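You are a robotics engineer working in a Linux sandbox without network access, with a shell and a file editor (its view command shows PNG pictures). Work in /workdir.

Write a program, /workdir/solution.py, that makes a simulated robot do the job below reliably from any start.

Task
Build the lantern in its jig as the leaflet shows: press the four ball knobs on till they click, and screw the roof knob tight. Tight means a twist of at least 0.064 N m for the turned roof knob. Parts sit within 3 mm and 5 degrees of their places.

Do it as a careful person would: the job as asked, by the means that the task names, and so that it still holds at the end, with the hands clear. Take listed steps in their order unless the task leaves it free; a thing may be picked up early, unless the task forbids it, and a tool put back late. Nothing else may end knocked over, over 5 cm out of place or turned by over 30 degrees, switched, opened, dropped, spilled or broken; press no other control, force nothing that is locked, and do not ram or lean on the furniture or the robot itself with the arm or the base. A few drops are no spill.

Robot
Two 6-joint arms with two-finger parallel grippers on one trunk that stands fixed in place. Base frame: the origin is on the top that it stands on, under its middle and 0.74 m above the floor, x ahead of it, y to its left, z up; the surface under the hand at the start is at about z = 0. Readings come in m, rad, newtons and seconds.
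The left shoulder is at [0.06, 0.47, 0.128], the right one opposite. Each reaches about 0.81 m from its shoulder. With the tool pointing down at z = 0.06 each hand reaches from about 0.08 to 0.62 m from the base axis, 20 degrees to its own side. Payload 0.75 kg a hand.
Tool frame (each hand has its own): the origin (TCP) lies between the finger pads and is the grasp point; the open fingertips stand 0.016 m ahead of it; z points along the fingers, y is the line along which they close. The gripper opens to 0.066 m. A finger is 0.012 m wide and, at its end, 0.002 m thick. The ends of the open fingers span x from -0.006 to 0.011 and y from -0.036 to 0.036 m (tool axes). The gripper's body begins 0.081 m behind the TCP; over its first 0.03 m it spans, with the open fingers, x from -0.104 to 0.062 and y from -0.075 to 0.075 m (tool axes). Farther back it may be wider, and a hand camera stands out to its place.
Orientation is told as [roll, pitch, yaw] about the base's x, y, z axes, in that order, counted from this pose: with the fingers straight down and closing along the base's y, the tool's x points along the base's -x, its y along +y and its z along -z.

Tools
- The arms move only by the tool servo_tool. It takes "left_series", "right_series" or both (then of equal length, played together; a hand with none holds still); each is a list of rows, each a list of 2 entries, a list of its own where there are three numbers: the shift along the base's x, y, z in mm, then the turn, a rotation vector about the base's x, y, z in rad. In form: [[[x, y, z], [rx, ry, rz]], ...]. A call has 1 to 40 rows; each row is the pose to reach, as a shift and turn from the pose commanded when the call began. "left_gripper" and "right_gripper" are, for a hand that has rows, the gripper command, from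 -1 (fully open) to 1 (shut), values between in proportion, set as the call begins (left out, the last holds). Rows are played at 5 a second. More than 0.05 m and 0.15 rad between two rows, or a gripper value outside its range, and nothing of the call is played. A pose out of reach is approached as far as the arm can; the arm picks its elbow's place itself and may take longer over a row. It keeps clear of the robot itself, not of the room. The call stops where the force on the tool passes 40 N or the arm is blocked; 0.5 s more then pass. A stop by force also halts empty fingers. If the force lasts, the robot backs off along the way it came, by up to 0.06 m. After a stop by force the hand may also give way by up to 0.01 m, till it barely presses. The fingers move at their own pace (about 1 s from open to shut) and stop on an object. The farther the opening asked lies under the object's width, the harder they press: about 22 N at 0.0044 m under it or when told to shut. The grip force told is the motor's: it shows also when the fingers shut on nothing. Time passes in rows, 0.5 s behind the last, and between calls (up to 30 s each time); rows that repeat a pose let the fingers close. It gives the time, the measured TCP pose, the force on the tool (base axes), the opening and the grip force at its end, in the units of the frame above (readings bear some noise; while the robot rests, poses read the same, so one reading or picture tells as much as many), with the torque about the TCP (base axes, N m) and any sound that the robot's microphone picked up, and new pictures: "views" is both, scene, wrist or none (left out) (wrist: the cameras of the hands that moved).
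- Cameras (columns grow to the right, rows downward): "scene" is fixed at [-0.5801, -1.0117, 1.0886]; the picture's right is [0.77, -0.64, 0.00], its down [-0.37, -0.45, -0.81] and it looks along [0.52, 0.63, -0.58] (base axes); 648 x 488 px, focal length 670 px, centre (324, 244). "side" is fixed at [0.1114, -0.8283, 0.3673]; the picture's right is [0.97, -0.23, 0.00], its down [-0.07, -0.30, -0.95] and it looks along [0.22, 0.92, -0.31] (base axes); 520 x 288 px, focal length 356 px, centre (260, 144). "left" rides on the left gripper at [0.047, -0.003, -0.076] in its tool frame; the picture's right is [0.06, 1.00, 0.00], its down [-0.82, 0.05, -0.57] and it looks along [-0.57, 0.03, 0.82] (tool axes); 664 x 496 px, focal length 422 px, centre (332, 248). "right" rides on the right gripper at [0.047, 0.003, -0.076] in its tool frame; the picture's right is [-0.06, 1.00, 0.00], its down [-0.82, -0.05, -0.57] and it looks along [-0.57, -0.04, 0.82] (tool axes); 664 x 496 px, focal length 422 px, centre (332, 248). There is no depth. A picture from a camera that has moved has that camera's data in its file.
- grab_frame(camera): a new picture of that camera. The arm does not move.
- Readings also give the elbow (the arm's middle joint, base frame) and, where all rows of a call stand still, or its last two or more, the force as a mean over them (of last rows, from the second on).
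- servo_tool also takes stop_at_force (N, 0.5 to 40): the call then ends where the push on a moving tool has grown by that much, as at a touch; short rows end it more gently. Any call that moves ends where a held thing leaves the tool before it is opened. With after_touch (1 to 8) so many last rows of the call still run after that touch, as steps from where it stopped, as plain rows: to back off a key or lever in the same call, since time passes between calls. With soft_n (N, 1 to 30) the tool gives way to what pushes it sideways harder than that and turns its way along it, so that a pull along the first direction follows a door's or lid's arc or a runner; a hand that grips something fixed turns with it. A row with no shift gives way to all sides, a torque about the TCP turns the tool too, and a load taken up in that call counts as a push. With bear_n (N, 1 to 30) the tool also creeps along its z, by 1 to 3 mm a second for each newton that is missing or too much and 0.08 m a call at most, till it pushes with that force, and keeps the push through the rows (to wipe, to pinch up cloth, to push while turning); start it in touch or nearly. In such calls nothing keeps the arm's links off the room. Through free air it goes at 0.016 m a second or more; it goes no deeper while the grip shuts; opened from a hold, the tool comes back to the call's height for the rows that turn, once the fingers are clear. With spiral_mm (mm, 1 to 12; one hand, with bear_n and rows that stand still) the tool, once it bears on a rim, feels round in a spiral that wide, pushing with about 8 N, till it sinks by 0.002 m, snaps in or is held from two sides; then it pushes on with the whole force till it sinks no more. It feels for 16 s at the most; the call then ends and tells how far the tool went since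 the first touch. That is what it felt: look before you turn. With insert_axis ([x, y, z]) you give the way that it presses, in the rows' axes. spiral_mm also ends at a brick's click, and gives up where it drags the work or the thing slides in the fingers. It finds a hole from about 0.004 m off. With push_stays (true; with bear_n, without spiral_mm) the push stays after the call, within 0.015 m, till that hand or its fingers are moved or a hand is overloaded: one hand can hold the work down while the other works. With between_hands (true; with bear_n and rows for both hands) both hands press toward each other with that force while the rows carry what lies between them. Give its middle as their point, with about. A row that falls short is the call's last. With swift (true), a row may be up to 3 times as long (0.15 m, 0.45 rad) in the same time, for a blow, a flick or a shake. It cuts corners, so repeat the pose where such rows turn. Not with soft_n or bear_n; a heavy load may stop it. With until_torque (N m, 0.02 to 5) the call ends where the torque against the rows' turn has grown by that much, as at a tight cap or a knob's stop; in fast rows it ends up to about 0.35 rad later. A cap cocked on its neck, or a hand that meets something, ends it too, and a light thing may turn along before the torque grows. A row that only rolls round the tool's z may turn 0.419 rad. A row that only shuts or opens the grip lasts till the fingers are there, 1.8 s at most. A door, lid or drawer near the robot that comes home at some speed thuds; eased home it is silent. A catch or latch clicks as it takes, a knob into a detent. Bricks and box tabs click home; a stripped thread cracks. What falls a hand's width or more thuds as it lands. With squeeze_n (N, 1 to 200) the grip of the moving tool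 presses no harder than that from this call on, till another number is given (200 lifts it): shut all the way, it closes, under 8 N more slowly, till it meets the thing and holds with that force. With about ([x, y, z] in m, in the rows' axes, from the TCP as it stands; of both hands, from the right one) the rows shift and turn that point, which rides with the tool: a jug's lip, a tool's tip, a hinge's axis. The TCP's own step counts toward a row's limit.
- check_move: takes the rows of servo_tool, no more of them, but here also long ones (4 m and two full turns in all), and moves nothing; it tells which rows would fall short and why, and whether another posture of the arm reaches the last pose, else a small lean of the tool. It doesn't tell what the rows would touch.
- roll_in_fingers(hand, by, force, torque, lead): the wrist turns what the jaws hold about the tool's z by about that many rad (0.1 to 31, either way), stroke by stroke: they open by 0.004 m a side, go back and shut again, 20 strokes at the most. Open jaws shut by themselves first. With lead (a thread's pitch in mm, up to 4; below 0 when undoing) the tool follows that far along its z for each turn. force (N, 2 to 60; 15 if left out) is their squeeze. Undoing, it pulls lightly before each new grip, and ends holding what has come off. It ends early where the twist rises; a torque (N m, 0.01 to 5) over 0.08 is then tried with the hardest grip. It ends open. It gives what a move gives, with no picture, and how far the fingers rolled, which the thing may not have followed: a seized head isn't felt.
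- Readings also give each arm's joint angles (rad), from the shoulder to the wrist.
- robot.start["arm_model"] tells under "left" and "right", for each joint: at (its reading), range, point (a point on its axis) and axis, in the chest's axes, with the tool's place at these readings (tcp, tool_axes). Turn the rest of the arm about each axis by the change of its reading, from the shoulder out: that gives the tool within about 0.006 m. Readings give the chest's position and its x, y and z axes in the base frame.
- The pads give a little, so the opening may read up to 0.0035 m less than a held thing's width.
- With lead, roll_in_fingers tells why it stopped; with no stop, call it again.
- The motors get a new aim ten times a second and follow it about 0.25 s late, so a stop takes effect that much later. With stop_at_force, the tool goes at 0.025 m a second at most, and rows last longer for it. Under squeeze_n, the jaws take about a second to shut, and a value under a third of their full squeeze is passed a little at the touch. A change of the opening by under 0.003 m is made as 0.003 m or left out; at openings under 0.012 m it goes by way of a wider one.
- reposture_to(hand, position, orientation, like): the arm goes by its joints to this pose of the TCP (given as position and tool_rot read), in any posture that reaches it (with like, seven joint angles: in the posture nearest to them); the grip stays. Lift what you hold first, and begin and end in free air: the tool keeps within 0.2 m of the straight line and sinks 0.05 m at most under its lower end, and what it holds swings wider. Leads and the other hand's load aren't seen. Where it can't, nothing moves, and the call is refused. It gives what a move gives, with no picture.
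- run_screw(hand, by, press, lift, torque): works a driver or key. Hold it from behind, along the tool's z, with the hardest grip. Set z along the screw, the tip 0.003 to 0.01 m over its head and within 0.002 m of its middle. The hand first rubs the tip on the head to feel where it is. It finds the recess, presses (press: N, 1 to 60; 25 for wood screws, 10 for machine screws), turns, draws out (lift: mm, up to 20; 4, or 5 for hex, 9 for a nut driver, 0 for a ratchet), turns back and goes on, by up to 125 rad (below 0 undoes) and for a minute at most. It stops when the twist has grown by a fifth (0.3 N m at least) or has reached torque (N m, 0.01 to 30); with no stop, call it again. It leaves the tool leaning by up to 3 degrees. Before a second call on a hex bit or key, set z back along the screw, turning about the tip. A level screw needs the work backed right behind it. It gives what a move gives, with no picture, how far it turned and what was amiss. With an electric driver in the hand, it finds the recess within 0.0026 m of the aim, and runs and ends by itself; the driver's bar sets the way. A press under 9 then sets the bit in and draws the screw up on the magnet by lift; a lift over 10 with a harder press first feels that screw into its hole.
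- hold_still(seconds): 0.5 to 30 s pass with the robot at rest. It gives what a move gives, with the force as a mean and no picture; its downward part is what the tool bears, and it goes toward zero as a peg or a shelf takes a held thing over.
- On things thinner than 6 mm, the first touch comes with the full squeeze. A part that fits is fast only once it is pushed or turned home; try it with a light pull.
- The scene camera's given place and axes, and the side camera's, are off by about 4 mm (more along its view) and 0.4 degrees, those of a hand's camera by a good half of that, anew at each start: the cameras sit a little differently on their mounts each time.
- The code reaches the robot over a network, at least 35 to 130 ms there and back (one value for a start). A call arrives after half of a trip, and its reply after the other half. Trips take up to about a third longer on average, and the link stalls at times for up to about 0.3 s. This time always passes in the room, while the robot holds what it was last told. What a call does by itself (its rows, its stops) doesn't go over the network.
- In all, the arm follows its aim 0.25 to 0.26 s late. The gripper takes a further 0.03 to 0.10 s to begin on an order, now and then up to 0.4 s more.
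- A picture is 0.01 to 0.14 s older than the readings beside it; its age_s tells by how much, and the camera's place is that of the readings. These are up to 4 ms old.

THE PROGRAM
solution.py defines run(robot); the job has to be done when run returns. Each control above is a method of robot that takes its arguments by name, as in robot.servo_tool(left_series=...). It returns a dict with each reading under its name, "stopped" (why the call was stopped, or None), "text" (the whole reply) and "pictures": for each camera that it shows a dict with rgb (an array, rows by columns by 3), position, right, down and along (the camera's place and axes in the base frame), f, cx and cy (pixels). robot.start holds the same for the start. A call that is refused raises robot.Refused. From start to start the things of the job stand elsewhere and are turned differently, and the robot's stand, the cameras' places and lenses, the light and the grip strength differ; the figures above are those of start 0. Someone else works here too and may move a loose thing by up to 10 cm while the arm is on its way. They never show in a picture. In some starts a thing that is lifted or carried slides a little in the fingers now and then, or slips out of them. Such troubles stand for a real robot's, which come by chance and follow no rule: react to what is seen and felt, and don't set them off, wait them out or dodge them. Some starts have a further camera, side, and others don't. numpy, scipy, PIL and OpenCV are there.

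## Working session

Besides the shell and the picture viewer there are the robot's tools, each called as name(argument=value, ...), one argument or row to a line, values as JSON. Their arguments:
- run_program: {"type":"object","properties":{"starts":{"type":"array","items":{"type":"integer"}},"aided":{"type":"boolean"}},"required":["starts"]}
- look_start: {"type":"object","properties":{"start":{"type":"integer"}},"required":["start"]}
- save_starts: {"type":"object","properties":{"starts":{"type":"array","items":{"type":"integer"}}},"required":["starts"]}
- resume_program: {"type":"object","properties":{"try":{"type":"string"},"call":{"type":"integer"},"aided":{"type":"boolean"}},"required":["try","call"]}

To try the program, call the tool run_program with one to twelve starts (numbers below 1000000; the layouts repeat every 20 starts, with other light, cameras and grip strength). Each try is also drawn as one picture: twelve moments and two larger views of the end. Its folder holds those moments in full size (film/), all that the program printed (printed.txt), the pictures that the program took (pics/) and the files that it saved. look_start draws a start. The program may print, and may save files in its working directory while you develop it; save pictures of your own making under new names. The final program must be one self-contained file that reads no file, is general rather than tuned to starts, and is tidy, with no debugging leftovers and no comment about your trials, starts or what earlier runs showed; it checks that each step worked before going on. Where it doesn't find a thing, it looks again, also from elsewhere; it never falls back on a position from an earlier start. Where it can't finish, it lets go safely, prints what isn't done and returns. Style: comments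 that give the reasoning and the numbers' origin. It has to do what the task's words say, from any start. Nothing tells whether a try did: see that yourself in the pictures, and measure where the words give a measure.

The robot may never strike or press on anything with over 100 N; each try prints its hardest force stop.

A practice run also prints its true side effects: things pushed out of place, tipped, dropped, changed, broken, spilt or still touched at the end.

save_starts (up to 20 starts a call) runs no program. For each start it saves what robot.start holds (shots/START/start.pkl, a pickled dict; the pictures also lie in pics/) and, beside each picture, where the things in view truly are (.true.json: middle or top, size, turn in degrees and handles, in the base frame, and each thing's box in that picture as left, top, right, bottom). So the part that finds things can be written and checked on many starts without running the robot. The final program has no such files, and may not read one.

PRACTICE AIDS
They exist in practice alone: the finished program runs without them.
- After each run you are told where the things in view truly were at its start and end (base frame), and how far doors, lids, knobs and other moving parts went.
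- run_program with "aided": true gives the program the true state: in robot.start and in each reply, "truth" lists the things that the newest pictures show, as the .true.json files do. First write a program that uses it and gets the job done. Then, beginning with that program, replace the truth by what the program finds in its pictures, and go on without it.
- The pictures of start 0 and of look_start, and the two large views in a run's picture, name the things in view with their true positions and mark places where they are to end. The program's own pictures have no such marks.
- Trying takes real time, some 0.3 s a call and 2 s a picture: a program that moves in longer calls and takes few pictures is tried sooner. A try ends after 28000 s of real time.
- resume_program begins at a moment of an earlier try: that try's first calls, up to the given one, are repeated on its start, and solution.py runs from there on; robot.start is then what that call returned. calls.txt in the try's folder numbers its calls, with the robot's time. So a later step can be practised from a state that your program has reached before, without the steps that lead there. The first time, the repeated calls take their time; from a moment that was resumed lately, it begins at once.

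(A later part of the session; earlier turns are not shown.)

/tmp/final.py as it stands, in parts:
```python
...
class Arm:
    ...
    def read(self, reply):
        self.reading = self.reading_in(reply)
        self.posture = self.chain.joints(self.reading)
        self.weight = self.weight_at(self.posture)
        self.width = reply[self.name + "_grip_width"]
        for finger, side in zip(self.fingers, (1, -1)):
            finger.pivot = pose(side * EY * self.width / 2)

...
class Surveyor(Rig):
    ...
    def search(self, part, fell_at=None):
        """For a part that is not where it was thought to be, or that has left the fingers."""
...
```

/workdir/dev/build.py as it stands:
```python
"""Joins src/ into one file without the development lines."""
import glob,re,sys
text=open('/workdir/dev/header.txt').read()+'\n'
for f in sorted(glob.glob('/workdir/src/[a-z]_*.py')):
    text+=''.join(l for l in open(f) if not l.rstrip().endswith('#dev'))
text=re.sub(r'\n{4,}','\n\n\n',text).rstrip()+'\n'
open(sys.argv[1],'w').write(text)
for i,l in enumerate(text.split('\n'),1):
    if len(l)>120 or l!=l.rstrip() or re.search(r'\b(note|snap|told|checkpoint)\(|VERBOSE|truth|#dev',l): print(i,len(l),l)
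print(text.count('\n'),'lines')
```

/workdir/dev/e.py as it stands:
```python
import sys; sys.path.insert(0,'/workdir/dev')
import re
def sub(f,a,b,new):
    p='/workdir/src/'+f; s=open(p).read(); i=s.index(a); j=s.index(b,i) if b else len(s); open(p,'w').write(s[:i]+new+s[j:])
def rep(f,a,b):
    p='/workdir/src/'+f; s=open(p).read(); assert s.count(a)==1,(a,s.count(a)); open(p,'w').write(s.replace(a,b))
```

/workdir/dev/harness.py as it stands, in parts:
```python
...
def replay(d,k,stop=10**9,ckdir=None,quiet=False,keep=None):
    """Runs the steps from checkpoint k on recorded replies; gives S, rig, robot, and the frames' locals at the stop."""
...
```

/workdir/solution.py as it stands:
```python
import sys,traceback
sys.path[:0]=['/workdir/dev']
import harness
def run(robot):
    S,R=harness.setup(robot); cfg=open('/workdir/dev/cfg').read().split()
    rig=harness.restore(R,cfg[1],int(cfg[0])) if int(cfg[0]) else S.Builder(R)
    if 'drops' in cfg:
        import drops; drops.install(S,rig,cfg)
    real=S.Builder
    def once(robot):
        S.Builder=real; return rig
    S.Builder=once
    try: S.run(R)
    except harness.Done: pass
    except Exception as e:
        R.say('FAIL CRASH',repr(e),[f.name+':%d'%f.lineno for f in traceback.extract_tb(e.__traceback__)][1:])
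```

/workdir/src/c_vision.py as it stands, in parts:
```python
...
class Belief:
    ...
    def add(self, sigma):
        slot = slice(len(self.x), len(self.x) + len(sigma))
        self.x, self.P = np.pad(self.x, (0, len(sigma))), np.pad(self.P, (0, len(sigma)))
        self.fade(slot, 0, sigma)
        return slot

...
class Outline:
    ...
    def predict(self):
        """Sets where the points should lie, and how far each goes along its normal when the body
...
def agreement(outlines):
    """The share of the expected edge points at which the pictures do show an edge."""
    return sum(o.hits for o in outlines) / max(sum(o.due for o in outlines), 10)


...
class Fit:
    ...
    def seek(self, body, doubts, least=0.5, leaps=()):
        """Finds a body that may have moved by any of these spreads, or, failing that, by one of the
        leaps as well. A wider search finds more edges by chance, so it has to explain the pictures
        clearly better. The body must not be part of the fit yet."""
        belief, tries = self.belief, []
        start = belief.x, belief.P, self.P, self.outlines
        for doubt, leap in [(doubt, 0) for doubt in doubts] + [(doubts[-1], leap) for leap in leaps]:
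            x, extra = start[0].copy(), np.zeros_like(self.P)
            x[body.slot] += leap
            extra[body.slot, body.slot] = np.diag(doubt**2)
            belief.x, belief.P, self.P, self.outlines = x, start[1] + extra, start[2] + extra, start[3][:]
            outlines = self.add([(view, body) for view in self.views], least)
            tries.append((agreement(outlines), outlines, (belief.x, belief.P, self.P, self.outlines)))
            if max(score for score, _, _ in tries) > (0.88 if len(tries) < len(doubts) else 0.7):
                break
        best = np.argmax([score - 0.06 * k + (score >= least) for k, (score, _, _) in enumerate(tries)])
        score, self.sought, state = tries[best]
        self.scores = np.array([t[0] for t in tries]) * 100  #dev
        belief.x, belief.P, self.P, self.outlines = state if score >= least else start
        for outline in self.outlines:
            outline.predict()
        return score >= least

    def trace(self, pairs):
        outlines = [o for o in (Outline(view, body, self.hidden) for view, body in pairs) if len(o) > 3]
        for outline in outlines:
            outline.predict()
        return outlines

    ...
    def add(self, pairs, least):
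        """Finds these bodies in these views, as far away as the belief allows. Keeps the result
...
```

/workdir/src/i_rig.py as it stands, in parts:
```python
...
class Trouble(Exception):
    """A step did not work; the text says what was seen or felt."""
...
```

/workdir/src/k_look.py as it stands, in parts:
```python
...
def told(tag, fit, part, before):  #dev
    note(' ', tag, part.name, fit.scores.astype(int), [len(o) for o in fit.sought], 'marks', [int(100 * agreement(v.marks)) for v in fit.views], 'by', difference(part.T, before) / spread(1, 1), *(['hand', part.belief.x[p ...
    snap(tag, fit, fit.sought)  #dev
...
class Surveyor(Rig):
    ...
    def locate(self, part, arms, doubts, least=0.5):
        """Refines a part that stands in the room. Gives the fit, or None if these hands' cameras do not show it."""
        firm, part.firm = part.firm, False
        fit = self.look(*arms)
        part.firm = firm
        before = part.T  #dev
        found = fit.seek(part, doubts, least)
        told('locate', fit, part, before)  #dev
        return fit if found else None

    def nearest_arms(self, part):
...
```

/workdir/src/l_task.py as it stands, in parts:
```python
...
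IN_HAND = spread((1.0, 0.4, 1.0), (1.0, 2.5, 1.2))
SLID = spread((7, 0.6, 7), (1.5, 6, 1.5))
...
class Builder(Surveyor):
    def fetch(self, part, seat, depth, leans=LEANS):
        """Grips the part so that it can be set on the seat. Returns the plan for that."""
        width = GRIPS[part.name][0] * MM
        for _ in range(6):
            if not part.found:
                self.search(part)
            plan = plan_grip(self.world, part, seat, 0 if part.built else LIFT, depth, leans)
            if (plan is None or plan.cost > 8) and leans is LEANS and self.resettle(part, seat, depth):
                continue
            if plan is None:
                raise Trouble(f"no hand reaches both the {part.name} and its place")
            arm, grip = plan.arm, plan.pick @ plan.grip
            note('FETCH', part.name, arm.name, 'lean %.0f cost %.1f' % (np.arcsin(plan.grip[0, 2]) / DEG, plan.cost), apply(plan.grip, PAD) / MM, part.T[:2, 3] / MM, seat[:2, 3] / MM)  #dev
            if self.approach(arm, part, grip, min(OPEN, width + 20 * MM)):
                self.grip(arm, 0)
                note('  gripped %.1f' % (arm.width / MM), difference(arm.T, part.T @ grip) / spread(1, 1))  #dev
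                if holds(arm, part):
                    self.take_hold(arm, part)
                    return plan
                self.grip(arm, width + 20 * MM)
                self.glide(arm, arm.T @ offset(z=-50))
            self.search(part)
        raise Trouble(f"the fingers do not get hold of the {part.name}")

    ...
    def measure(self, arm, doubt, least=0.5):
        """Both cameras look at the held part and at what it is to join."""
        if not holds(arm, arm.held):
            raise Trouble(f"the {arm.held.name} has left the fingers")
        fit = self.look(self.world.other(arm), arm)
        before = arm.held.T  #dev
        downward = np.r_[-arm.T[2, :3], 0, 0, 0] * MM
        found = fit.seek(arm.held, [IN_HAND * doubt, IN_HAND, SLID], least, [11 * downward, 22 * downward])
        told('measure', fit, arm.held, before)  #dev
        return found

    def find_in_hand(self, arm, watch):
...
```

```bash
cd /workdir; export OMP_NUM_THREADS=1 OPENBLAS_NUM_THREADS=1; python3 - <<'E'
import sys; sys.path.insert(0,'dev')
from e import *
rep('l_task.py','''            if plan is None:
                raise Trouble(f"no hand reaches both''','''            if plan is None:
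                self.search(part, part.middle)      # for the next attempt, in case its pose was misjudged
                raise Trouble(f"no hand reaches both''')
E
(python3 dev/fake.py 0 5 > /tmp/f1.txt 2>&1 &  python3 dev/fake.py 6 8 > /tmp/f2.txt 2>&1; wait); cat /tmp/f1.txt /tmp/f2.txt | grep -v "^The lantern" | sed -E 's/ (can|pos|pan|bal|roo):[^ ]*//g'
python3 dev/build.py solution.py; cp -r src bak/src024; cat > dev/lint.py <<'E'
"""Undefined and unused names."""
import ast,builtins,re,sys,symtable
src=open('/workdir/solution.py').read(); top=symtable.symtable(src,'s','exec'); G={s.get_name() for s in top.get_symbols() if s.is_assigned() or s.is_imported()}
def walk(t):
    for s in t.get_symbols():
        n=s.get_name()
        if s.is_global() and s.is_referenced() and n not in G and not hasattr(builtins,n): print('undefined',n,t.get_name())
    for c in t.get_children(): walk(c)
walk(top); tree=ast.parse(src)
used={n.id for n in ast.walk(tree) if isinstance(n,ast.Name) and isinstance(n.ctx,ast.Load)}|{n.attr for n in ast.walk(tree) if isinstance(n,ast.Attribute) and isinstance(n.ctx,ast.Load)}
for n in ast.walk(tree):
    if isinstance(n,(ast.FunctionDef,ast.ClassDef)) and n.name not in used and not n.name.startswith('__'): print('unused def',n.name)
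    if isinstance(n,ast.Attribute) and isinstance(n.ctx,ast.Store) and n.attr not in used: print('unused attr',n.attr,n.lineno)
    if isinstance(n,ast.FunctionDef):
        loads={m.id for m in ast.walk(n) if isinstance(m,ast.Name) and isinstance(m.ctx,ast.Load)}
        for v in {m.id for m in ast.walk(n) if isinstance(m,ast.Name) and isinstance(m.ctx,ast.Store)}|{a.arg for a in n.args.args}:
            if v not in loads and v not in('_','self'): print('unused local',v,n.name)
print('unused globals',G-used)
E
python3 dev/lint.py
```

```text
0 (320, 10) sim 1179 calls 557 pics 208 cpu 49 fra:r-20/0.6z1 [('left', 'lean 35 reach 75')] ok
5 (270, -40) sim 1273 calls 557 pics 206 cpu 55 fra:r10/0.4z1 [('right', 'lean 5 reach 135')] ok
6 (270, 110) sim 1209 calls 547 pics 206 cpu 51 fra:l15/0.3z1 [('left', 'lean 10 reach 135')] ok
8 (320, -40) sim 1194 calls 559 pics 208 cpu 50 fra:r-15/0.4z1 [('right', 'lean 25 reach 87')] ok
2536 lines
unused def run
unused attr sought 688
unused globals {'run'}
```

```bash
cd /workdir; export OMP_NUM_THREADS=1 OPENBLAS_NUM_THREADS=1; python3 - <<'E'
import sys; sys.path.insert(0,'dev')
from e import *
sub('c_vision.py','        belief, tries = self.belief, []','    def trace(self','''        belief, scores, states = self.belief, [], []
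        start = belief.x, belief.P, self.P, self.outlines
        tried = []  #dev
        for doubt, leap in [(doubt, 0) for doubt in doubts] + [(doubts[-1], leap) for leap in leaps]:
            x, extra = start[0].copy(), np.zeros_like(self.P)
            x[body.slot] += leap
            extra[body.slot, body.slot] = np.diag(doubt**2)
            belief.x, belief.P, self.P, self.outlines = x, start[1] + extra, start[2] + extra, start[3][:]
            outlines = self.add([(view, body) for view in self.views], least)
            tried.append(outlines)  #dev
            scores.append(agreement(outlines))
            states.append((belief.x, belief.P, self.P, self.outlines))
            if max(scores) > (0.88 if len(scores) < len(doubts) else 0.7):
                break
        best = np.argmax([score - 0.06 * k + (score >= least) for k, score in enumerate(scores)])
        self.scores, self.sought = np.array(scores) * 100, tried[best]  #dev
        belief.x, belief.P, self.P, self.outlines = states[best] if scores[best] >= least else start
        for outline in self.outlines:
            outline.predict()
        return scores[best] >= least

''')
rep('l_task.py','''        found = fit.seek(arm.held, [IN_HAND * doubt, IN_HAND, SLID], least, [11 * downward, 22 * downward])
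        told('measure', fit, arm.held, before)  #dev
        return found
''','''        found = fit.seek(arm.held, [IN_HAND * doubt, IN_HAND, SLID], least, [11 * downward, 22 * downward])  #dev
        told('measure', fit, arm.held, before)  #dev
        return found  #dev
        return fit.seek(arm.held, [IN_HAND * doubt, IN_HAND, SLID], least, [11 * downward, 22 * downward])
''')
rep('k_look.py','''        found = fit.seek(part, doubts, least)
        told('locate', fit, part, before)  #dev
        return fit if found else None
''','''        found = fit.seek(part, doubts, least)  #dev
        told('locate', fit, part, before)  #dev
        return fit if found else None  #dev
        return fit if fit.seek(part, doubts, least) else None
''')
E
python3 dev/build.py solution.py; python3 dev/lint.py; rm -rf bak/src024; cp -r src bak/src024; cp solution.py bak/solution024.py; python3 - <<'E' | tail -3 | cut -c1-150
import sys; sys.path.insert(0,'/workdir/dev')
import harness
harness.replay('022_start147',3,118)
E
```

```text
2534 lines
unused def run
unused globals {'run'}
104   gripped 21.5 [ 0.2 -0.9  1.0 -0.1 -0.3 -0.1]
111   measure post [41 41 44 84] [159, 80] marks [81, 91] by [ -0.1   0.1 -21.2   0.5   0.2   0.3] hand [ 8.3 -0.0 19.4  0.0  0.5 -0.4]
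115   measure post [41 41 38 81] [153, 81] marks [79, 90] by [ -0.8  -0.0 -20.9   0.3   0.4  -0.2] hand [ 8.5 -0.1 19.2  0.4  0.3  0.0]
```

run_program(
  starts=[200,202,204,205,206,208,209,213,214,216,217,219],
)

```text
start 200: the program ran to its end; ended at 1797 s after 832 calls; force stops 0; side effects: none; picture: runs/024_start200/film.png
truly, at the start (base frame, m): corner post middle [0.247, 0.165, 0.083], turned -90.0 degrees; cross panel middle [0.247, 0.285, 0.064], turned -90.0 degrees; corner post middle [0.309, 0.165, 0.083], turned -90.0 degrees; cross panel middle [0.309, 0.285, 0.064], turned -90.0 degrees; corner post middle [0.371, 0.165, 0.083], turned -90.0 degrees; cross panel middle [0.371, 0.285, 0.064], turned -90.0 degrees; corner post middle [0.433, 0.165, 0.083], turned -90.0 degrees; cross panel middle [0.433, 0.285, 0.064], turned -90.0 degrees; pillar candle middle [0.486, 0.073, 0.033], turned -160.0 degrees; square top frame middle [0.3, -0.19, 0.017], turned -90.0 degrees; tin roof middle [0.496, -0.2, 0.035], turned 89.0 degrees; ball knob middle [0.409, -0.301, 0.01], turned -145.0 degrees; ball knob middle [0.365, -0.325, 0.01], turned 97.0 degrees; ball knob middle [0.503, -0.108, 0.01], turned -66.0 degrees; ball knob middle [0.276, -0.361, 0.01], turned -119.0 degrees; turned roof knob middle [0.496, 0.222, 0.022], turned 144.0 degrees
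truly, at the end (base frame, m): corner post middle [0.376, -0.046, 0.089], turned -90.0 degrees; cross panel middle [0.264, 0.01, 0.085], turned -90.0 degrees; corner post middle [0.264, 0.067, 0.089], turned -90.0 degrees; cross panel middle [0.32, 0.067, 0.085], turned 0.0 degrees; corner post middle [0.376, 0.067, 0.089], turned -90.0 degrees; cross panel middle [0.376, 0.01, 0.085], turned -90.0 degrees; corner post middle [0.264, -0.045, 0.089], turned -90.0 degrees; cross panel middle [0.32, -0.046, 0.085], turned 0.0 degrees; pillar candle middle [0.32, 0.011, 0.052], turned -178.0 degrees; square top frame middle [0.32, 0.011, 0.151], turned 180.0 degrees; tin roof middle [0.32, 0.011, 0.183], turned 90.0 degrees; ball knob middle [0.377, 0.067, 0.166], turned 162.0 degrees; ball knob middle [0.264, 0.067, 0.166], turned 44.0 degrees; ball knob middle [0.264, -0.045, 0.166], turned -31.0 degrees; ball knob middle [0.376, -0.046, 0.166], turned 92.0 degrees; turned roof knob middle [0.32, 0.011, 0.23], turned -179.0 degrees
Setback with the panel: it is 3.6 mm and 1 degrees off its place.
The lantern is built, and its roof knob is tight.

start 202: the program ran to its end; ended at 1729 s after 807 calls; force stops 0; side effects: none; picture: runs/024_start202/film.png
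truly, at the start (base frame, m): corner post middle [0.247, 0.165, 0.083], turned -90.0 degrees; cross panel middle [0.247, 0.285, 0.064], turned -90.0 degrees; corner post middle [0.309, 0.165, 0.083], turned -90.0 degrees; cross panel middle [0.309, 0.285, 0.064], turned -90.0 degrees; corner post middle [0.371, 0.165, 0.083], turned -90.0 degrees; cross panel middle [0.371, 0.285, 0.064], turned -90.0 degrees; corner post middle [0.433, 0.165, 0.083], turned -90.0 degrees; cross panel middle [0.433, 0.285, 0.064], turned -90.0 degrees; pillar candle middle [0.502, -0.079, 0.033], turned -147.0 degrees; square top frame middle [0.3, -0.19, 0.017], turned -90.0 degrees; tin roof middle [0.481, -0.262, 0.035], turned 74.0 degrees; ball knob middle [0.337, -0.422, 0.01], turned -8.0 degrees; ball knob middle [0.211, 0.033, 0.01], turned 1.0 degrees; ball knob middle [0.175, -0.314, 0.01], turned 85.0 degrees; ball knob middle [0.096, -0.036, 0.01], turned -155.0 degrees; turned roof knob middle [0.517, 0.066, 0.022], turned 132.0 degrees
truly, at the end (base frame, m): corner post middle [0.376, -0.046, 0.089], turned -90.0 degrees; cross panel middle [0.264, 0.011, 0.085], turned -91.0 degrees; corner post middle [0.264, 0.067, 0.089], turned -90.0 degrees; cross panel middle [0.321, 0.067, 0.085], turned 0.0 degrees; corner post middle [0.376, 0.066, 0.089], turned -90.0 degrees; cross panel middle [0.319, -0.046, 0.085], turned -1.0 degrees; corner post middle [0.264, -0.045, 0.089], turned -90.0 degrees; cross panel middle [0.376, 0.01, 0.085], turned -91.0 degrees; pillar candle middle [0.321, 0.01, 0.052], turned -130.0 degrees; square top frame middle [0.32, 0.01, 0.151], turned 180.0 degrees; tin roof middle [0.32, 0.01, 0.183], turned 178.0 degrees; ball knob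 middle [0.264, -0.045, 0.166], turned 154.0 degrees; ball knob middle [0.264, 0.067, 0.166], turned -36.0 degrees; ball knob middle [0.376, -0.046, 0.166], turned -79.0 degrees; ball knob middle [0.376, 0.066, 0.166], turned -66.0 degrees; turned roof knob middle [0.32, 0.01, 0.23], turned 147.0 degrees
The lantern is built, and its roof knob is tight.

start 204: the program ran to its end; ended at 1660 s after 782 calls; force stops 0; side effects: none; picture: runs/024_start204/film.png
truly, at the start (base frame, m): corner post middle [0.247, 0.115, 0.083], turned -90.0 degrees; cross panel middle [0.247, 0.235, 0.064], turned -90.0 degrees; corner post middle [0.309, 0.115, 0.083], turned -90.0 degrees; cross panel middle [0.309, 0.235, 0.064], turned -90.0 degrees; corner post middle [0.371, 0.115, 0.083], turned -90.0 degrees; cross panel middle [0.371, 0.235, 0.064], turned -90.0 degrees; corner post middle [0.433, 0.115, 0.083], turned -90.0 degrees; cross panel middle [0.433, 0.235, 0.064], turned -90.0 degrees; pillar candle middle [0.384, 0.358, 0.033], turned -44.0 degrees; square top frame middle [0.3, -0.24, 0.017], turned -90.0 degrees; tin roof middle [0.473, -0.263, 0.035], turned 136.0 degrees; ball knob middle [0.19, -0.467, 0.01], turned 8.0 degrees; ball knob middle [0.18, -0.277, 0.01], turned -139.0 degrees; ball knob middle [0.456, -0.391, 0.01], turned -132.0 degrees; ball knob middle [0.243, -0.37, 0.01], turned -96.0 degrees; turned roof knob middle [0.473, -0.1, 0.022], turned -67.0 degrees
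truly, at the end (base frame, m): corner post middle [0.376, -0.096, 0.089], turned -90.0 degrees; cross panel middle [0.319, -0.097, 0.085], turned 180.0 degrees; corner post middle [0.264, -0.096, 0.089], turned 179.0 degrees; cross panel middle [0.263, -0.04, 0.085], turned -90.0 degrees; corner post middle [0.376, 0.016, 0.089], turned -90.0 degrees; cross panel middle [0.32, 0.016, 0.085], turned 0.0 degrees; corner post middle [0.264, 0.016, 0.089], turned -90.0 degrees; cross panel middle [0.376, -0.041, 0.085], turned -90.0 degrees; pillar candle middle [0.32, -0.041, 0.052], turned 28.0 degrees; square top frame middle [0.32, -0.04, 0.151], turned 180.0 degrees; tin roof middle [0.32, -0.04, 0.183], turned -92.0 degrees; ball knob middle [0.376, 0.016, 0.166], turned -173.0 degrees; ball knob middle [0.376, -0.096, 0.166], turned 25.0 degrees; ball knob middle [0.264, -0.096, 0.166], turned 157.0 degrees; ball knob middle [0.264, 0.016, 0.166], turned 84.0 degrees; turned roof knob middle [0.32, -0.04, 0.23], turned -123.0 degrees
The lantern is built, and its roof knob is tight.

start 205: the program ran to its end; ended at 1663 s after 752 calls; force stops 0; side effects: none; picture: runs/024_start205/film.png
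truly, at the start (base frame, m): corner post middle [0.197, 0.115, 0.083], turned -90.0 degrees; cross panel middle [0.197, 0.235, 0.064], turned -90.0 degrees; corner post middle [0.259, 0.115, 0.083], turned -90.0 degrees; cross panel middle [0.259, 0.235, 0.064], turned -90.0 degrees; corner post middle [0.321, 0.115, 0.083], turned -90.0 degrees; cross panel middle [0.321, 0.235, 0.064], turned -90.0 degrees; corner post middle [0.383, 0.115, 0.083], turned -90.0 degrees; cross panel middle [0.383, 0.235, 0.064], turned -90.0 degrees; pillar candle middle [0.079, -0.056, 0.033], turned -3.0 degrees; square top frame middle [0.25, -0.24, 0.017], turned -90.0 degrees; tin roof middle [0.517, -0.341, 0.035], turned 72.0 degrees; ball knob middle [0.13, -0.122, 0.01], turned 39.0 degrees; ball knob middle [0.175, -0.367, 0.01], turned -31.0 degrees; ball knob middle [0.446, -0.241, 0.01], turned 123.0 degrees; ball knob middle [0.385, -0.202, 0.01], turned 72.0 degrees; turned roof knob middle [0.439, -0.087, 0.022], turned -15.0 degrees
truly, at the end (base frame, m): corner post middle [0.325, -0.097, 0.089], turned -91.0 degrees; cross panel middle [0.269, -0.097, 0.085], turned 179.0 degrees; corner post middle [0.213, -0.096, 0.089], turned 179.0 degrees; cross panel middle [0.213, -0.04, 0.085], turned -91.0 degrees; corner post middle [0.326, 0.015, 0.089], turned 179.0 degrees; cross panel middle [0.325, -0.041, 0.085], turned -90.0 degrees; corner post middle [0.214, 0.016, 0.089], turned -91.0 degrees; cross panel middle [0.27, 0.016, 0.085], turned -1.0 degrees; pillar candle middle [0.269, -0.041, 0.052], turned -167.0 degrees; square top frame middle [0.27, -0.04, 0.151], turned 179.0 degrees; tin roof middle [0.27, -0.039, 0.183], turned 90.0 degrees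; ball knob middle [0.326, 0.015, 0.166], turned 40.0 degrees; ball knob middle [0.214, 0.016, 0.166], turned -143.0 degrees; ball knob middle [0.325, -0.097, 0.166], turned -112.0 degrees; ball knob middle [0.213, -0.096, 0.166], turned -144.0 degrees; turned roof knob middle [0.27, -0.039, 0.23], turned -51.0 degrees
The lantern is built, and its roof knob is tight.

start 206: the program ran to its end; ended at 1521 s after 674 calls; force stops 0; side effects: none; picture: runs/024_start206/film.png
truly, at the start (base frame, m): corner post middle [0.197, 0.265, 0.083], turned -90.0 degrees; cross panel middle [0.197, 0.385, 0.064], turned -90.0 degrees; corner post middle [0.259, 0.265, 0.083], turned -90.0 degrees; cross panel middle [0.259, 0.385, 0.064], turned -90.0 degrees; corner post middle [0.321, 0.265, 0.083], turned -90.0 degrees; cross panel middle [0.321, 0.385, 0.064], turned -90.0 degrees; corner post middle [0.383, 0.265, 0.083], turned -90.0 degrees; cross panel middle [0.383, 0.385, 0.064], turned -90.0 degrees; pillar candle middle [0.077, 0.15, 0.033], turned 135.0 degrees; square top frame middle [0.25, -0.09, 0.017], turned -90.0 degrees; tin roof middle [0.445, -0.095, 0.035], turned -94.0 degrees; ball knob middle [0.307, -0.284, 0.01], turned 69.0 degrees; ball knob middle [0.113, -0.153, 0.01], turned 133.0 degrees; ball knob middle [0.504, 0.054, 0.01], turned -3.0 degrees; ball knob middle [0.297, -0.222, 0.01], turned 35.0 degrees; turned roof knob middle [0.425, 0.121, 0.022], turned -42.0 degrees
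truly, at the end (base frame, m): corner post middle [0.326, 0.166, 0.089], turned 180.0 degrees; cross panel middle [0.269, 0.166, 0.085], turned -180.0 degrees; corner post middle [0.214, 0.167, 0.089], turned -90.0 degrees; cross panel middle [0.213, 0.11, 0.085], turned -90.0 degrees; corner post middle [0.214, 0.054, 0.089], turned -90.0 degrees; cross panel middle [0.326, 0.11, 0.085], turned -90.0 degrees; corner post middle [0.326, 0.054, 0.089], turned -90.0 degrees; cross panel middle [0.27, 0.054, 0.085], turned 0.0 degrees; pillar candle middle [0.27, 0.109, 0.052], turned 45.0 degrees; square top frame middle [0.27, 0.11, 0.151], turned -90.0 degrees; tin roof middle [0.27, 0.11, 0.183], turned 0.0 degrees; ball knob middle [0.214, 0.054, 0.166], turned -148.0 degrees; ball knob middle [0.214, 0.167, 0.166], turned 134.0 degrees; ball knob middle [0.326, 0.166, 0.166], turned 16.0 degrees; ball knob middle [0.326, 0.054, 0.166], turned 161.0 degrees; turned roof knob middle [0.27, 0.11, 0.23], turned -6.0 degrees
The lantern is built, and its roof knob is tight.

start 208: the program ran to its end; ended at 1729 s after 791 calls; force stops 0; side effects: none; picture: runs/024_start208/film.png
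truly, at the start (base frame, m): corner post middle [0.247, 0.115, 0.083], turned -90.0 degrees; cross panel middle [0.247, 0.235, 0.064], turned -90.0 degrees; corner post middle [0.309, 0.115, 0.083], turned -90.0 degrees; cross panel middle [0.309, 0.235, 0.064], turned -90.0 degrees; corner post middle [0.371, 0.115, 0.083], turned -90.0 degrees; cross panel middle [0.371, 0.235, 0.064], turned -90.0 degrees; corner post middle [0.433, 0.115, 0.083], turned -90.0 degrees; cross panel middle [0.433, 0.235, 0.064], turned -90.0 degrees; pillar candle middle [0.486, 0.023, 0.033], turned 48.0 degrees; square top frame middle [0.3, -0.24, 0.017], turned -90.0 degrees; tin roof middle [0.471, -0.204, 0.035], turned 96.0 degrees; ball knob middle [0.421, -0.289, 0.01], turned 178.0 degrees; ball knob middle [0.296, -0.414, 0.01], turned 156.0 degrees; ball knob middle [0.39, -0.381, 0.01], turned -166.0 degrees; ball knob middle [0.463, -0.331, 0.01], turned -56.0 degrees; turned roof knob middle [0.186, -0.163, 0.022], turned -35.0 degrees
truly, at the end (base frame, m): corner post middle [0.376, -0.096, 0.089], turned -90.0 degrees; cross panel middle [0.319, -0.096, 0.085], turned 179.0 degrees; corner post middle [0.264, -0.096, 0.089], turned 180.0 degrees; cross panel middle [0.264, -0.039, 0.085], turned -90.0 degrees; corner post middle [0.376, 0.016, 0.089], turned -90.0 degrees; cross panel middle [0.32, 0.016, 0.085], turned -1.0 degrees; corner post middle [0.264, 0.016, 0.089], turned -180.0 degrees; cross panel middle [0.376, -0.04, 0.085], turned -90.0 degrees; pillar candle middle [0.321, -0.04, 0.052], turned 102.0 degrees; square top frame middle [0.32, -0.04, 0.151], turned 180.0 degrees; tin roof middle [0.32, -0.04, 0.183], turned 88.0 degrees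; ball knob middle [0.264, 0.016, 0.166], turned 124.0 degrees; ball knob middle [0.376, -0.096, 0.166], turned -24.0 degrees; ball knob middle [0.264, -0.096, 0.166], turned 11.0 degrees; ball knob middle [0.376, 0.016, 0.166], turned -110.0 degrees; turned roof knob middle [0.32, -0.04, 0.23], turned 53.0 degrees
Setback: the right arm stopped: stopped in row 11 (right hand): the held thing left the tool; the commanded pose is now the measured one.
The lantern is built, and its roof knob is tight.

start 209: the program ran to its end; ended at 1600 s after 743 calls; force stops 0; side effects: none; picture: runs/024_start209/film.png
truly, at the start (base frame, m): corner post middle [0.247, 0.115, 0.083], turned -90.0 degrees; cross panel middle [0.247, 0.235, 0.064], turned -90.0 degrees; corner post middle [0.309, 0.115, 0.083], turned -90.0 degrees; cross panel middle [0.309, 0.235, 0.064], turned -90.0 degrees; corner post middle [0.371, 0.115, 0.083], turned -90.0 degrees; cross panel middle [0.371, 0.235, 0.064], turned -90.0 degrees; corner post middle [0.433, 0.115, 0.083], turned -90.0 degrees; cross panel middle [0.433, 0.235, 0.064], turned -90.0 degrees; pillar candle middle [0.501, -0.129, 0.033], turned -178.0 degrees; square top frame middle [0.3, -0.24, 0.017], turned -90.0 degrees; tin roof middle [0.54, -0.347, 0.035], turned -85.0 degrees; ball knob middle [0.467, -0.244, 0.01], turned -51.0 degrees; ball knob middle [0.336, -0.365, 0.01], turned -86.0 degrees; ball knob middle [0.229, -0.376, 0.01], turned -46.0 degrees; ball knob middle [0.425, -0.374, 0.01], turned -132.0 degrees; turned roof knob middle [0.168, -0.092, 0.022], turned 5.0 degrees
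truly, at the end (base frame, m): corner post middle [0.376, -0.096, 0.089], turned -90.0 degrees; cross panel middle [0.319, -0.096, 0.085], turned 180.0 degrees; corner post middle [0.264, -0.096, 0.089], turned 180.0 degrees; cross panel middle [0.263, -0.039, 0.085], turned -90.0 degrees; corner post middle [0.375, 0.016, 0.089], turned -90.0 degrees; cross panel middle [0.32, 0.016, 0.085], turned 0.0 degrees; corner post middle [0.263, 0.016, 0.089], turned -90.0 degrees; cross panel middle [0.376, -0.04, 0.085], turned -90.0 degrees; pillar candle middle [0.32, -0.039, 0.052], turned -160.0 degrees; square top frame middle [0.32, -0.04, 0.151], turned 180.0 degrees; tin roof middle [0.32, -0.04, 0.183], turned -91.0 degrees; ball knob middle [0.376, -0.096, 0.166], turned 57.0 degrees; ball knob middle [0.264, -0.096, 0.166], turned 94.0 degrees; ball knob middle [0.263, 0.016, 0.166], turned 134.0 degrees; ball knob middle [0.375, 0.016, 0.166], turned 173.0 degrees; turned roof knob middle [0.32, -0.04, 0.23], turned 40.0 degrees
The lantern is built, and its roof knob is tight.

start 213: the program ran to its end; ended at 1634 s after 777 calls; force stops 0; side effects: none; picture: runs/024_start213/film.png
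truly, at the start (base frame, m): corner post middle [0.247, 0.115, 0.083], turned -90.0 degrees; cross panel middle [0.247, 0.235, 0.064], turned -90.0 degrees; corner post middle [0.309, 0.115, 0.083], turned -90.0 degrees; cross panel middle [0.309, 0.235, 0.064], turned -90.0 degrees; corner post middle [0.371, 0.115, 0.083], turned -90.0 degrees; cross panel middle [0.371, 0.235, 0.064], turned -90.0 degrees; corner post middle [0.433, 0.115, 0.083], turned -90.0 degrees; cross panel middle [0.433, 0.235, 0.064], turned -90.0 degrees; pillar candle middle [0.499, 0.048, 0.033], turned -81.0 degrees; square top frame middle [0.3, -0.24, 0.017], turned -90.0 degrees; tin roof middle [0.536, -0.371, 0.035], turned 81.0 degrees; ball knob middle [0.179, -0.27, 0.01], turned -117.0 degrees; ball knob middle [0.089, -0.262, 0.01], turned 54.0 degrees; ball knob middle [0.52, -0.258, 0.01], turned -91.0 degrees; ball knob middle [0.485, -0.13, 0.01], turned 121.0 degrees; turned roof knob middle [0.185, -0.133, 0.022], turned 129.0 degrees
truly, at the end (base frame, m): corner post middle [0.375, -0.097, 0.089], turned -90.0 degrees; cross panel middle [0.32, -0.097, 0.085], turned 180.0 degrees; corner post middle [0.263, -0.096, 0.089], turned 179.0 degrees; cross panel middle [0.263, -0.04, 0.085], turned -90.0 degrees; corner post middle [0.376, 0.015, 0.089], turned -90.0 degrees; cross panel middle [0.32, 0.016, 0.085], turned 0.0 degrees; corner post middle [0.264, 0.016, 0.089], turned 179.0 degrees; cross panel middle [0.375, -0.04, 0.085], turned -90.0 degrees; pillar candle middle [0.32, -0.041, 0.052], turned -135.0 degrees; square top frame middle [0.32, -0.04, 0.151], turned 179.0 degrees; tin roof middle [0.32, -0.039, 0.183], turned 90.0 degrees; ball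 knob middle [0.264, 0.016, 0.166], turned 62.0 degrees; ball knob middle [0.376, 0.015, 0.166], turned 163.0 degrees; ball knob middle [0.375, -0.097, 0.166], turned -1.0 degrees; ball knob middle [0.263, -0.096, 0.166], turned 156.0 degrees; turned roof knob middle [0.32, -0.039, 0.23], turned -177.0 degrees
The lantern is built, and its roof knob is tight.

start 214: the program ran to its end; ended at 1815 s after 837 calls; force stops 0; side effects: none; picture: runs/024_start214/film.png
truly, at the start (base frame, m): corner post middle [0.247, 0.165, 0.083], turned -90.0 degrees; cross panel middle [0.247, 0.285, 0.064], turned -90.0 degrees; corner post middle [0.309, 0.165, 0.083], turned -90.0 degrees; cross panel middle [0.309, 0.285, 0.064], turned -90.0 degrees; corner post middle [0.371, 0.165, 0.083], turned -90.0 degrees; cross panel middle [0.371, 0.285, 0.064], turned -90.0 degrees; corner post middle [0.433, 0.165, 0.083], turned -90.0 degrees; cross panel middle [0.433, 0.285, 0.064], turned -90.0 degrees; pillar candle middle [0.508, 0.081, 0.033], turned 5.0 degrees; square top frame middle [0.3, -0.19, 0.017], turned -90.0 degrees; tin roof middle [0.465, -0.286, 0.035], turned -130.0 degrees; ball knob middle [0.149, -0.084, 0.01], turned 140.0 degrees; ball knob middle [0.528, -0.134, 0.01], turned -30.0 degrees; ball knob middle [0.536, -0.057, 0.01], turned -35.0 degrees; ball knob middle [0.498, 0.002, 0.01], turned 136.0 degrees; turned roof knob middle [0.483, -0.078, 0.022], turned -2.0 degrees
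truly, at the end (base frame, m): corner post middle [0.375, -0.046, 0.089], turned -90.0 degrees; cross panel middle [0.263, 0.01, 0.085], turned -90.0 degrees; corner post middle [0.264, 0.066, 0.089], turned -90.0 degrees; cross panel middle [0.319, 0.067, 0.085], turned 0.0 degrees; corner post middle [0.376, 0.066, 0.089], turned -90.0 degrees; cross panel middle [0.376, 0.01, 0.085], turned -90.0 degrees; corner post middle [0.263, -0.046, 0.089], turned -90.0 degrees; cross panel middle [0.319, -0.046, 0.085], turned 0.0 degrees; pillar candle middle [0.32, 0.01, 0.052], turned -31.0 degrees; square top frame middle [0.319, 0.01, 0.151], turned 180.0 degrees; tin roof middle [0.32, 0.01, 0.183], turned 0.0 degrees; ball knob middle [0.264, 0.066, 0.166], turned 123.0 degrees; ball knob middle [0.263, -0.046, 0.166], turned 4.0 degrees; ball knob middle [0.375, -0.046, 0.166], turned -18.0 degrees; ball knob middle [0.376, 0.066, 0.166], turned 136.0 degrees; turned roof knob middle [0.32, 0.01, 0.23], turned -37.0 degrees
The lantern is built, and its roof knob is tight.

start 216: the program ran to its end; ended at 1769 s after 803 calls; force stops 0; side effects: none; picture: runs/024_start216/film.png
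truly, at the start (base frame, m): corner post middle [0.247, 0.165, 0.083], turned -90.0 degrees; cross panel middle [0.247, 0.285, 0.064], turned -90.0 degrees; corner post middle [0.309, 0.165, 0.083], turned -90.0 degrees; cross panel middle [0.309, 0.285, 0.064], turned -90.0 degrees; corner post middle [0.371, 0.165, 0.083], turned -90.0 degrees; cross panel middle [0.371, 0.285, 0.064], turned -90.0 degrees; corner post middle [0.433, 0.165, 0.083], turned -90.0 degrees; cross panel middle [0.433, 0.285, 0.064], turned -90.0 degrees; pillar candle middle [0.17, 0.09, 0.033], turned -38.0 degrees; square top frame middle [0.3, -0.19, 0.017], turned -90.0 degrees; tin roof middle [0.471, -0.182, 0.035], turned 100.0 degrees; ball knob middle [0.294, -0.399, 0.01], turned 180.0 degrees; ball knob middle [0.082, -0.06, 0.01], turned 110.0 degrees; ball knob middle [0.383, -0.315, 0.01], turned 72.0 degrees; ball knob middle [0.452, 0.056, 0.01], turned 109.0 degrees; turned roof knob middle [0.53, 0.034, 0.022], turned 15.0 degrees
truly, at the end (base frame, m): corner post middle [0.376, -0.046, 0.089], turned -90.0 degrees; cross panel middle [0.32, -0.046, 0.085], turned 179.0 degrees; corner post middle [0.264, 0.067, 0.089], turned -90.0 degrees; cross panel middle [0.264, 0.011, 0.085], turned -91.0 degrees; corner post middle [0.376, 0.066, 0.089], turned -90.0 degrees; cross panel middle [0.376, 0.01, 0.085], turned -91.0 degrees; corner post middle [0.264, -0.045, 0.089], turned -90.0 degrees; cross panel middle [0.321, 0.067, 0.085], turned -1.0 degrees; pillar candle middle [0.32, 0.01, 0.052], turned -128.0 degrees; square top frame middle [0.32, 0.01, 0.151], turned 179.0 degrees; tin roof middle [0.32, 0.01, 0.183], turned 88.0 degrees; ball knob middle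 [0.264, -0.045, 0.166], turned 16.0 degrees; ball knob middle [0.264, 0.067, 0.166], turned -159.0 degrees; ball knob middle [0.376, -0.046, 0.166], turned -144.0 degrees; ball knob middle [0.376, 0.066, 0.166], turned -160.0 degrees; turned roof knob middle [0.32, 0.01, 0.23], turned 13.0 degrees
The lantern is built, and its roof knob is tight.

start 217: the program ran to its end; ended at 1563 s after 717 calls; force stops 0; side effects: none; picture: runs/024_start217/film.png
truly, at the start (base frame, m): corner post middle [0.247, 0.165, 0.083], turned -90.0 degrees; cross panel middle [0.247, 0.285, 0.064], turned -90.0 degrees; corner post middle [0.309, 0.165, 0.083], turned -90.0 degrees; cross panel middle [0.309, 0.285, 0.064], turned -90.0 degrees; corner post middle [0.371, 0.165, 0.083], turned -90.0 degrees; cross panel middle [0.371, 0.285, 0.064], turned -90.0 degrees; corner post middle [0.433, 0.165, 0.083], turned -90.0 degrees; cross panel middle [0.433, 0.285, 0.064], turned -90.0 degrees; pillar candle middle [0.421, -0.166, 0.033], turned 82.0 degrees; square top frame middle [0.3, -0.19, 0.017], turned -90.0 degrees; tin roof middle [0.506, -0.284, 0.035], turned 25.0 degrees; ball knob middle [0.217, -0.354, 0.01], turned -123.0 degrees; ball knob middle [0.452, -0.017, 0.01], turned 107.0 degrees; ball knob middle [0.514, -0.013, 0.01], turned 162.0 degrees; ball knob middle [0.443, -0.077, 0.01], turned -171.0 degrees; turned roof knob middle [0.17, -0.005, 0.022], turned -132.0 degrees
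truly, at the end (base frame, m): corner post middle [0.376, -0.046, 0.089], turned -90.0 degrees; cross panel middle [0.264, 0.01, 0.085], turned -90.0 degrees; corner post middle [0.264, 0.066, 0.089], turned -90.0 degrees; cross panel middle [0.32, 0.066, 0.085], turned 0.0 degrees; corner post middle [0.376, 0.066, 0.089], turned -90.0 degrees; cross panel middle [0.376, 0.009, 0.085], turned -90.0 degrees; corner post middle [0.264, -0.046, 0.089], turned -89.0 degrees; cross panel middle [0.319, -0.046, 0.085], turned -1.0 degrees; pillar candle middle [0.319, 0.009, 0.052], turned 26.0 degrees; square top frame middle [0.32, 0.01, 0.151], turned 180.0 degrees; tin roof middle [0.32, 0.01, 0.183], turned 178.0 degrees; ball knob middle [0.376, -0.046, 0.166], turned 90.0 degrees; ball knob middle [0.264, 0.066, 0.166], turned 71.0 degrees; ball knob middle [0.376, 0.066, 0.166], turned -180.0 degrees; ball knob middle [0.264, -0.046, 0.166], turned 137.0 degrees; turned roof knob middle [0.32, 0.01, 0.23], turned -170.0 degrees
The lantern is built, and its roof knob is tight.

start 219: the program ran to its end; ended at 1753 s after 808 calls; force stops 0; side effects: none; picture: runs/024_start219/film.png
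truly, at the start (base frame, m): corner post middle [0.247, 0.115, 0.083], turned -90.0 degrees; cross panel middle [0.247, 0.235, 0.064], turned -90.0 degrees; corner post middle [0.309, 0.115, 0.083], turned -90.0 degrees; cross panel middle [0.309, 0.235, 0.064], turned -90.0 degrees; corner post middle [0.371, 0.115, 0.083], turned -90.0 degrees; cross panel middle [0.371, 0.235, 0.064], turned -90.0 degrees; corner post middle [0.433, 0.115, 0.083], turned -90.0 degrees; cross panel middle [0.433, 0.235, 0.064], turned -90.0 degrees; pillar candle middle [0.474, -0.05, 0.033], turned 151.0 degrees; square top frame middle [0.3, -0.24, 0.017], turned -90.0 degrees; tin roof middle [0.491, -0.233, 0.035], turned 160.0 degrees; ball knob middle [0.19, -0.03, 0.01], turned -9.0 degrees; ball knob middle [0.108, -0.341, 0.01], turned 110.0 degrees; ball knob middle [0.553, -0.333, 0.01], turned 117.0 degrees; ball knob middle [0.105, -0.23, 0.01], turned -105.0 degrees; turned roof knob middle [0.529, 0.059, 0.022], turned 49.0 degrees
truly, at the end (base frame, m): corner post middle [0.375, -0.097, 0.089], turned -90.0 degrees; cross panel middle [0.318, -0.097, 0.085], turned 179.0 degrees; corner post middle [0.263, -0.097, 0.089], turned 180.0 degrees; cross panel middle [0.263, -0.04, 0.085], turned -91.0 degrees; corner post middle [0.375, 0.015, 0.089], turned -90.0 degrees; cross panel middle [0.32, 0.015, 0.085], turned -1.0 degrees; corner post middle [0.263, 0.015, 0.089], turned 180.0 degrees; cross panel middle [0.375, -0.042, 0.085], turned -91.0 degrees; pillar candle middle [0.319, -0.04, 0.052], turned -173.0 degrees; square top frame middle [0.319, -0.041, 0.151], turned 179.0 degrees; tin roof middle [0.319, -0.041, 0.183], turned 178.0 degrees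; ball knob middle [0.263, 0.015, 0.166], turned -9.0 degrees; ball knob middle [0.375, 0.015, 0.166], turned -105.0 degrees; ball knob middle [0.263, -0.097, 0.166], turned -172.0 degrees; ball knob middle [0.375, -0.097, 0.166], turned 21.0 degrees; turned roof knob middle [0.319, -0.041, 0.23], turned 48.0 degrees
Setback with the roof: the right arm stopped: stopped in row 5 (right hand): the held thing left the tool; the commanded pose is now the measured one.
The lantern is built, and its roof knob is tight.
```

```bash
cd /workdir && ls runs | tail -15 && wc -l solution.py && cmp solution.py bak/solution024.py && echo same && ls runs/024_start219
```

```text
023_start167
023_start168
023_start172
024_start200
024_start202
024_start204
024_start205
024_start206
024_start208
024_start209
024_start213
024_start214
024_start216
024_start217
024_start219
2534 solution.py
same
calls.txt
film
film.png
pics
printed.txt
solution.py
```

```bash
cd /workdir && sed -n 1,140p solution.py
```

```text
"""Builds the lantern in its jig, in the leaflet's order: candle, corner posts, cross panels, top
frame, ball knobs, roof and roof knob.

The arms' readings are off by millimetres and degrees, while the lantern's joints have about half a
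millimetre of play. So every pose comes from pictures: edge models of the station and the parts are
fitted to them, and one Kalman filter holds all poses together with the arms' errors. While one hand
offers a part to its joint, the other hand's camera watches. A step counts as done once it has been
seen, heard or felt; after a mishap the part is looked for and the step is taken up again.

Poses are 4 x 4 matrices in metres in the base frame. Sizes of things are in mm; they were measured
in pictures of the hands' cameras.
"""

import collections
import contextlib
import copy
import functools
import itertools

import cv2
import numpy as np
from scipy.optimize import linear_sum_assignment
from scipy.spatial import ConvexHull
from scipy.spatial.transform import Rotation

MM = 1e-3
DEG = np.pi / 180
EX, EY, EZ = np.eye(3)
CORNERS = np.array([(1, 1), (-1, 1), (-1, -1), (1, -1)])


# ---------------------------------------------------------------- poses

def turn(vector):
    return cv2.Rodrigues(np.asarray(vector, float))[0]


def turn_vector(matrix):
    return Rotation.from_matrix(matrix).as_rotvec()


def spin(axis, angles):
    """Turns about the x, y or z axis (0, 1, 2), for one angle or an array of them."""
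    i, j = (axis + 1) % 3, (axis + 2) % 3
    out = np.zeros(np.shape(angles) + (4, 4))
    out[..., axis, axis] = out[..., 3, 3] = 1
    out[..., i, i] = out[..., j, j] = np.cos(angles)
    out[..., j, i] = np.sin(angles)
    out[..., i, j] = -out[..., j, i]
    return out


def pose(position=(0, 0, 0), rotation=None):
    out = np.eye(4)
    out[:3, 3] = position
    if rotation is not None:
        out[:3, :3] = rotation
    return out


def offset(x=0, y=0, z=0):
    """A pure shift, given in mm."""
    return pose(np.array([x, y, z]) * MM)


def inverse(T):
    return np.linalg.inv(T)


def apply(T, points):
    return np.asarray(points) @ T[:3, :3].T + T[:3, 3]


def shifted(T, shift):
    return pose(shift) @ T


def nudged(T, step):
    """T shifted by step[:3] and turned about its own origin by step[3:] (outer axes)."""
    return pose(T[:3, 3] + step[:3], turn(step[3:]) @ T[:3, :3])


def difference(A, B):
    """The step for which nudged(B, step) is A."""
    return np.r_[A[:3, 3] - B[:3, 3], turn_vector(A[:3, :3] @ B[:3, :3].T)]


def yaw_of(T):
    return np.arctan2(T[1, 0] - T[0, 1], T[0, 0] + T[1, 1])


def tilt_of(T):
    return np.arccos(np.clip(T[2, 2], -1, 1))


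def wrap(angle, period=2 * np.pi):
    return (angle + period / 2) % period - period / 2


def norm(v):
    return np.sqrt(dot(v, v))


def dot(a, b):
    return np.einsum("...i,...i", a, b)


def unit(v):
    return v / np.maximum(norm(v), 1e-12)[..., None]


def grid(xs, ys, z):
    return np.stack(np.broadcast_arrays(xs[:, None], ys[None, :], z), -1)


def spread(shift, angle):
    """Six standard deviations from one or three in mm and one or three in degrees."""
    return np.r_[np.ones(3) * shift * MM, np.ones(3) * angle * DEG]


# ---------------------------------------------------------------- shapes

def rectangle(hx, hy, z, at=(0, 0)):
    return np.c_[CORNERS * (hx, hy) + at, np.full(4, z)]


def circle(radius, z, at=(0, 0), count=12):
    angles = (np.arange(count) + 0.5) * 2 * np.pi / count
    return np.c_[at[0] + radius * np.cos(angles), at[1] + radius * np.sin(angles), np.full(count, z)]


def edge_points(points, along, one, other, dark):
    """Rows of: a point on an edge, the edge's direction, a vector across each of the two faces
    that meet there, and whether those faces are darker than what lies beyond the edge."""
    return np.stack(np.broadcast_arrays(points, unit(along), one, other, float(dark)), 1)


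class Shape:
    """Edges to look for, convex solids that hide things, and boxes to steer clear of.
    The methods that build it take mm."""
```

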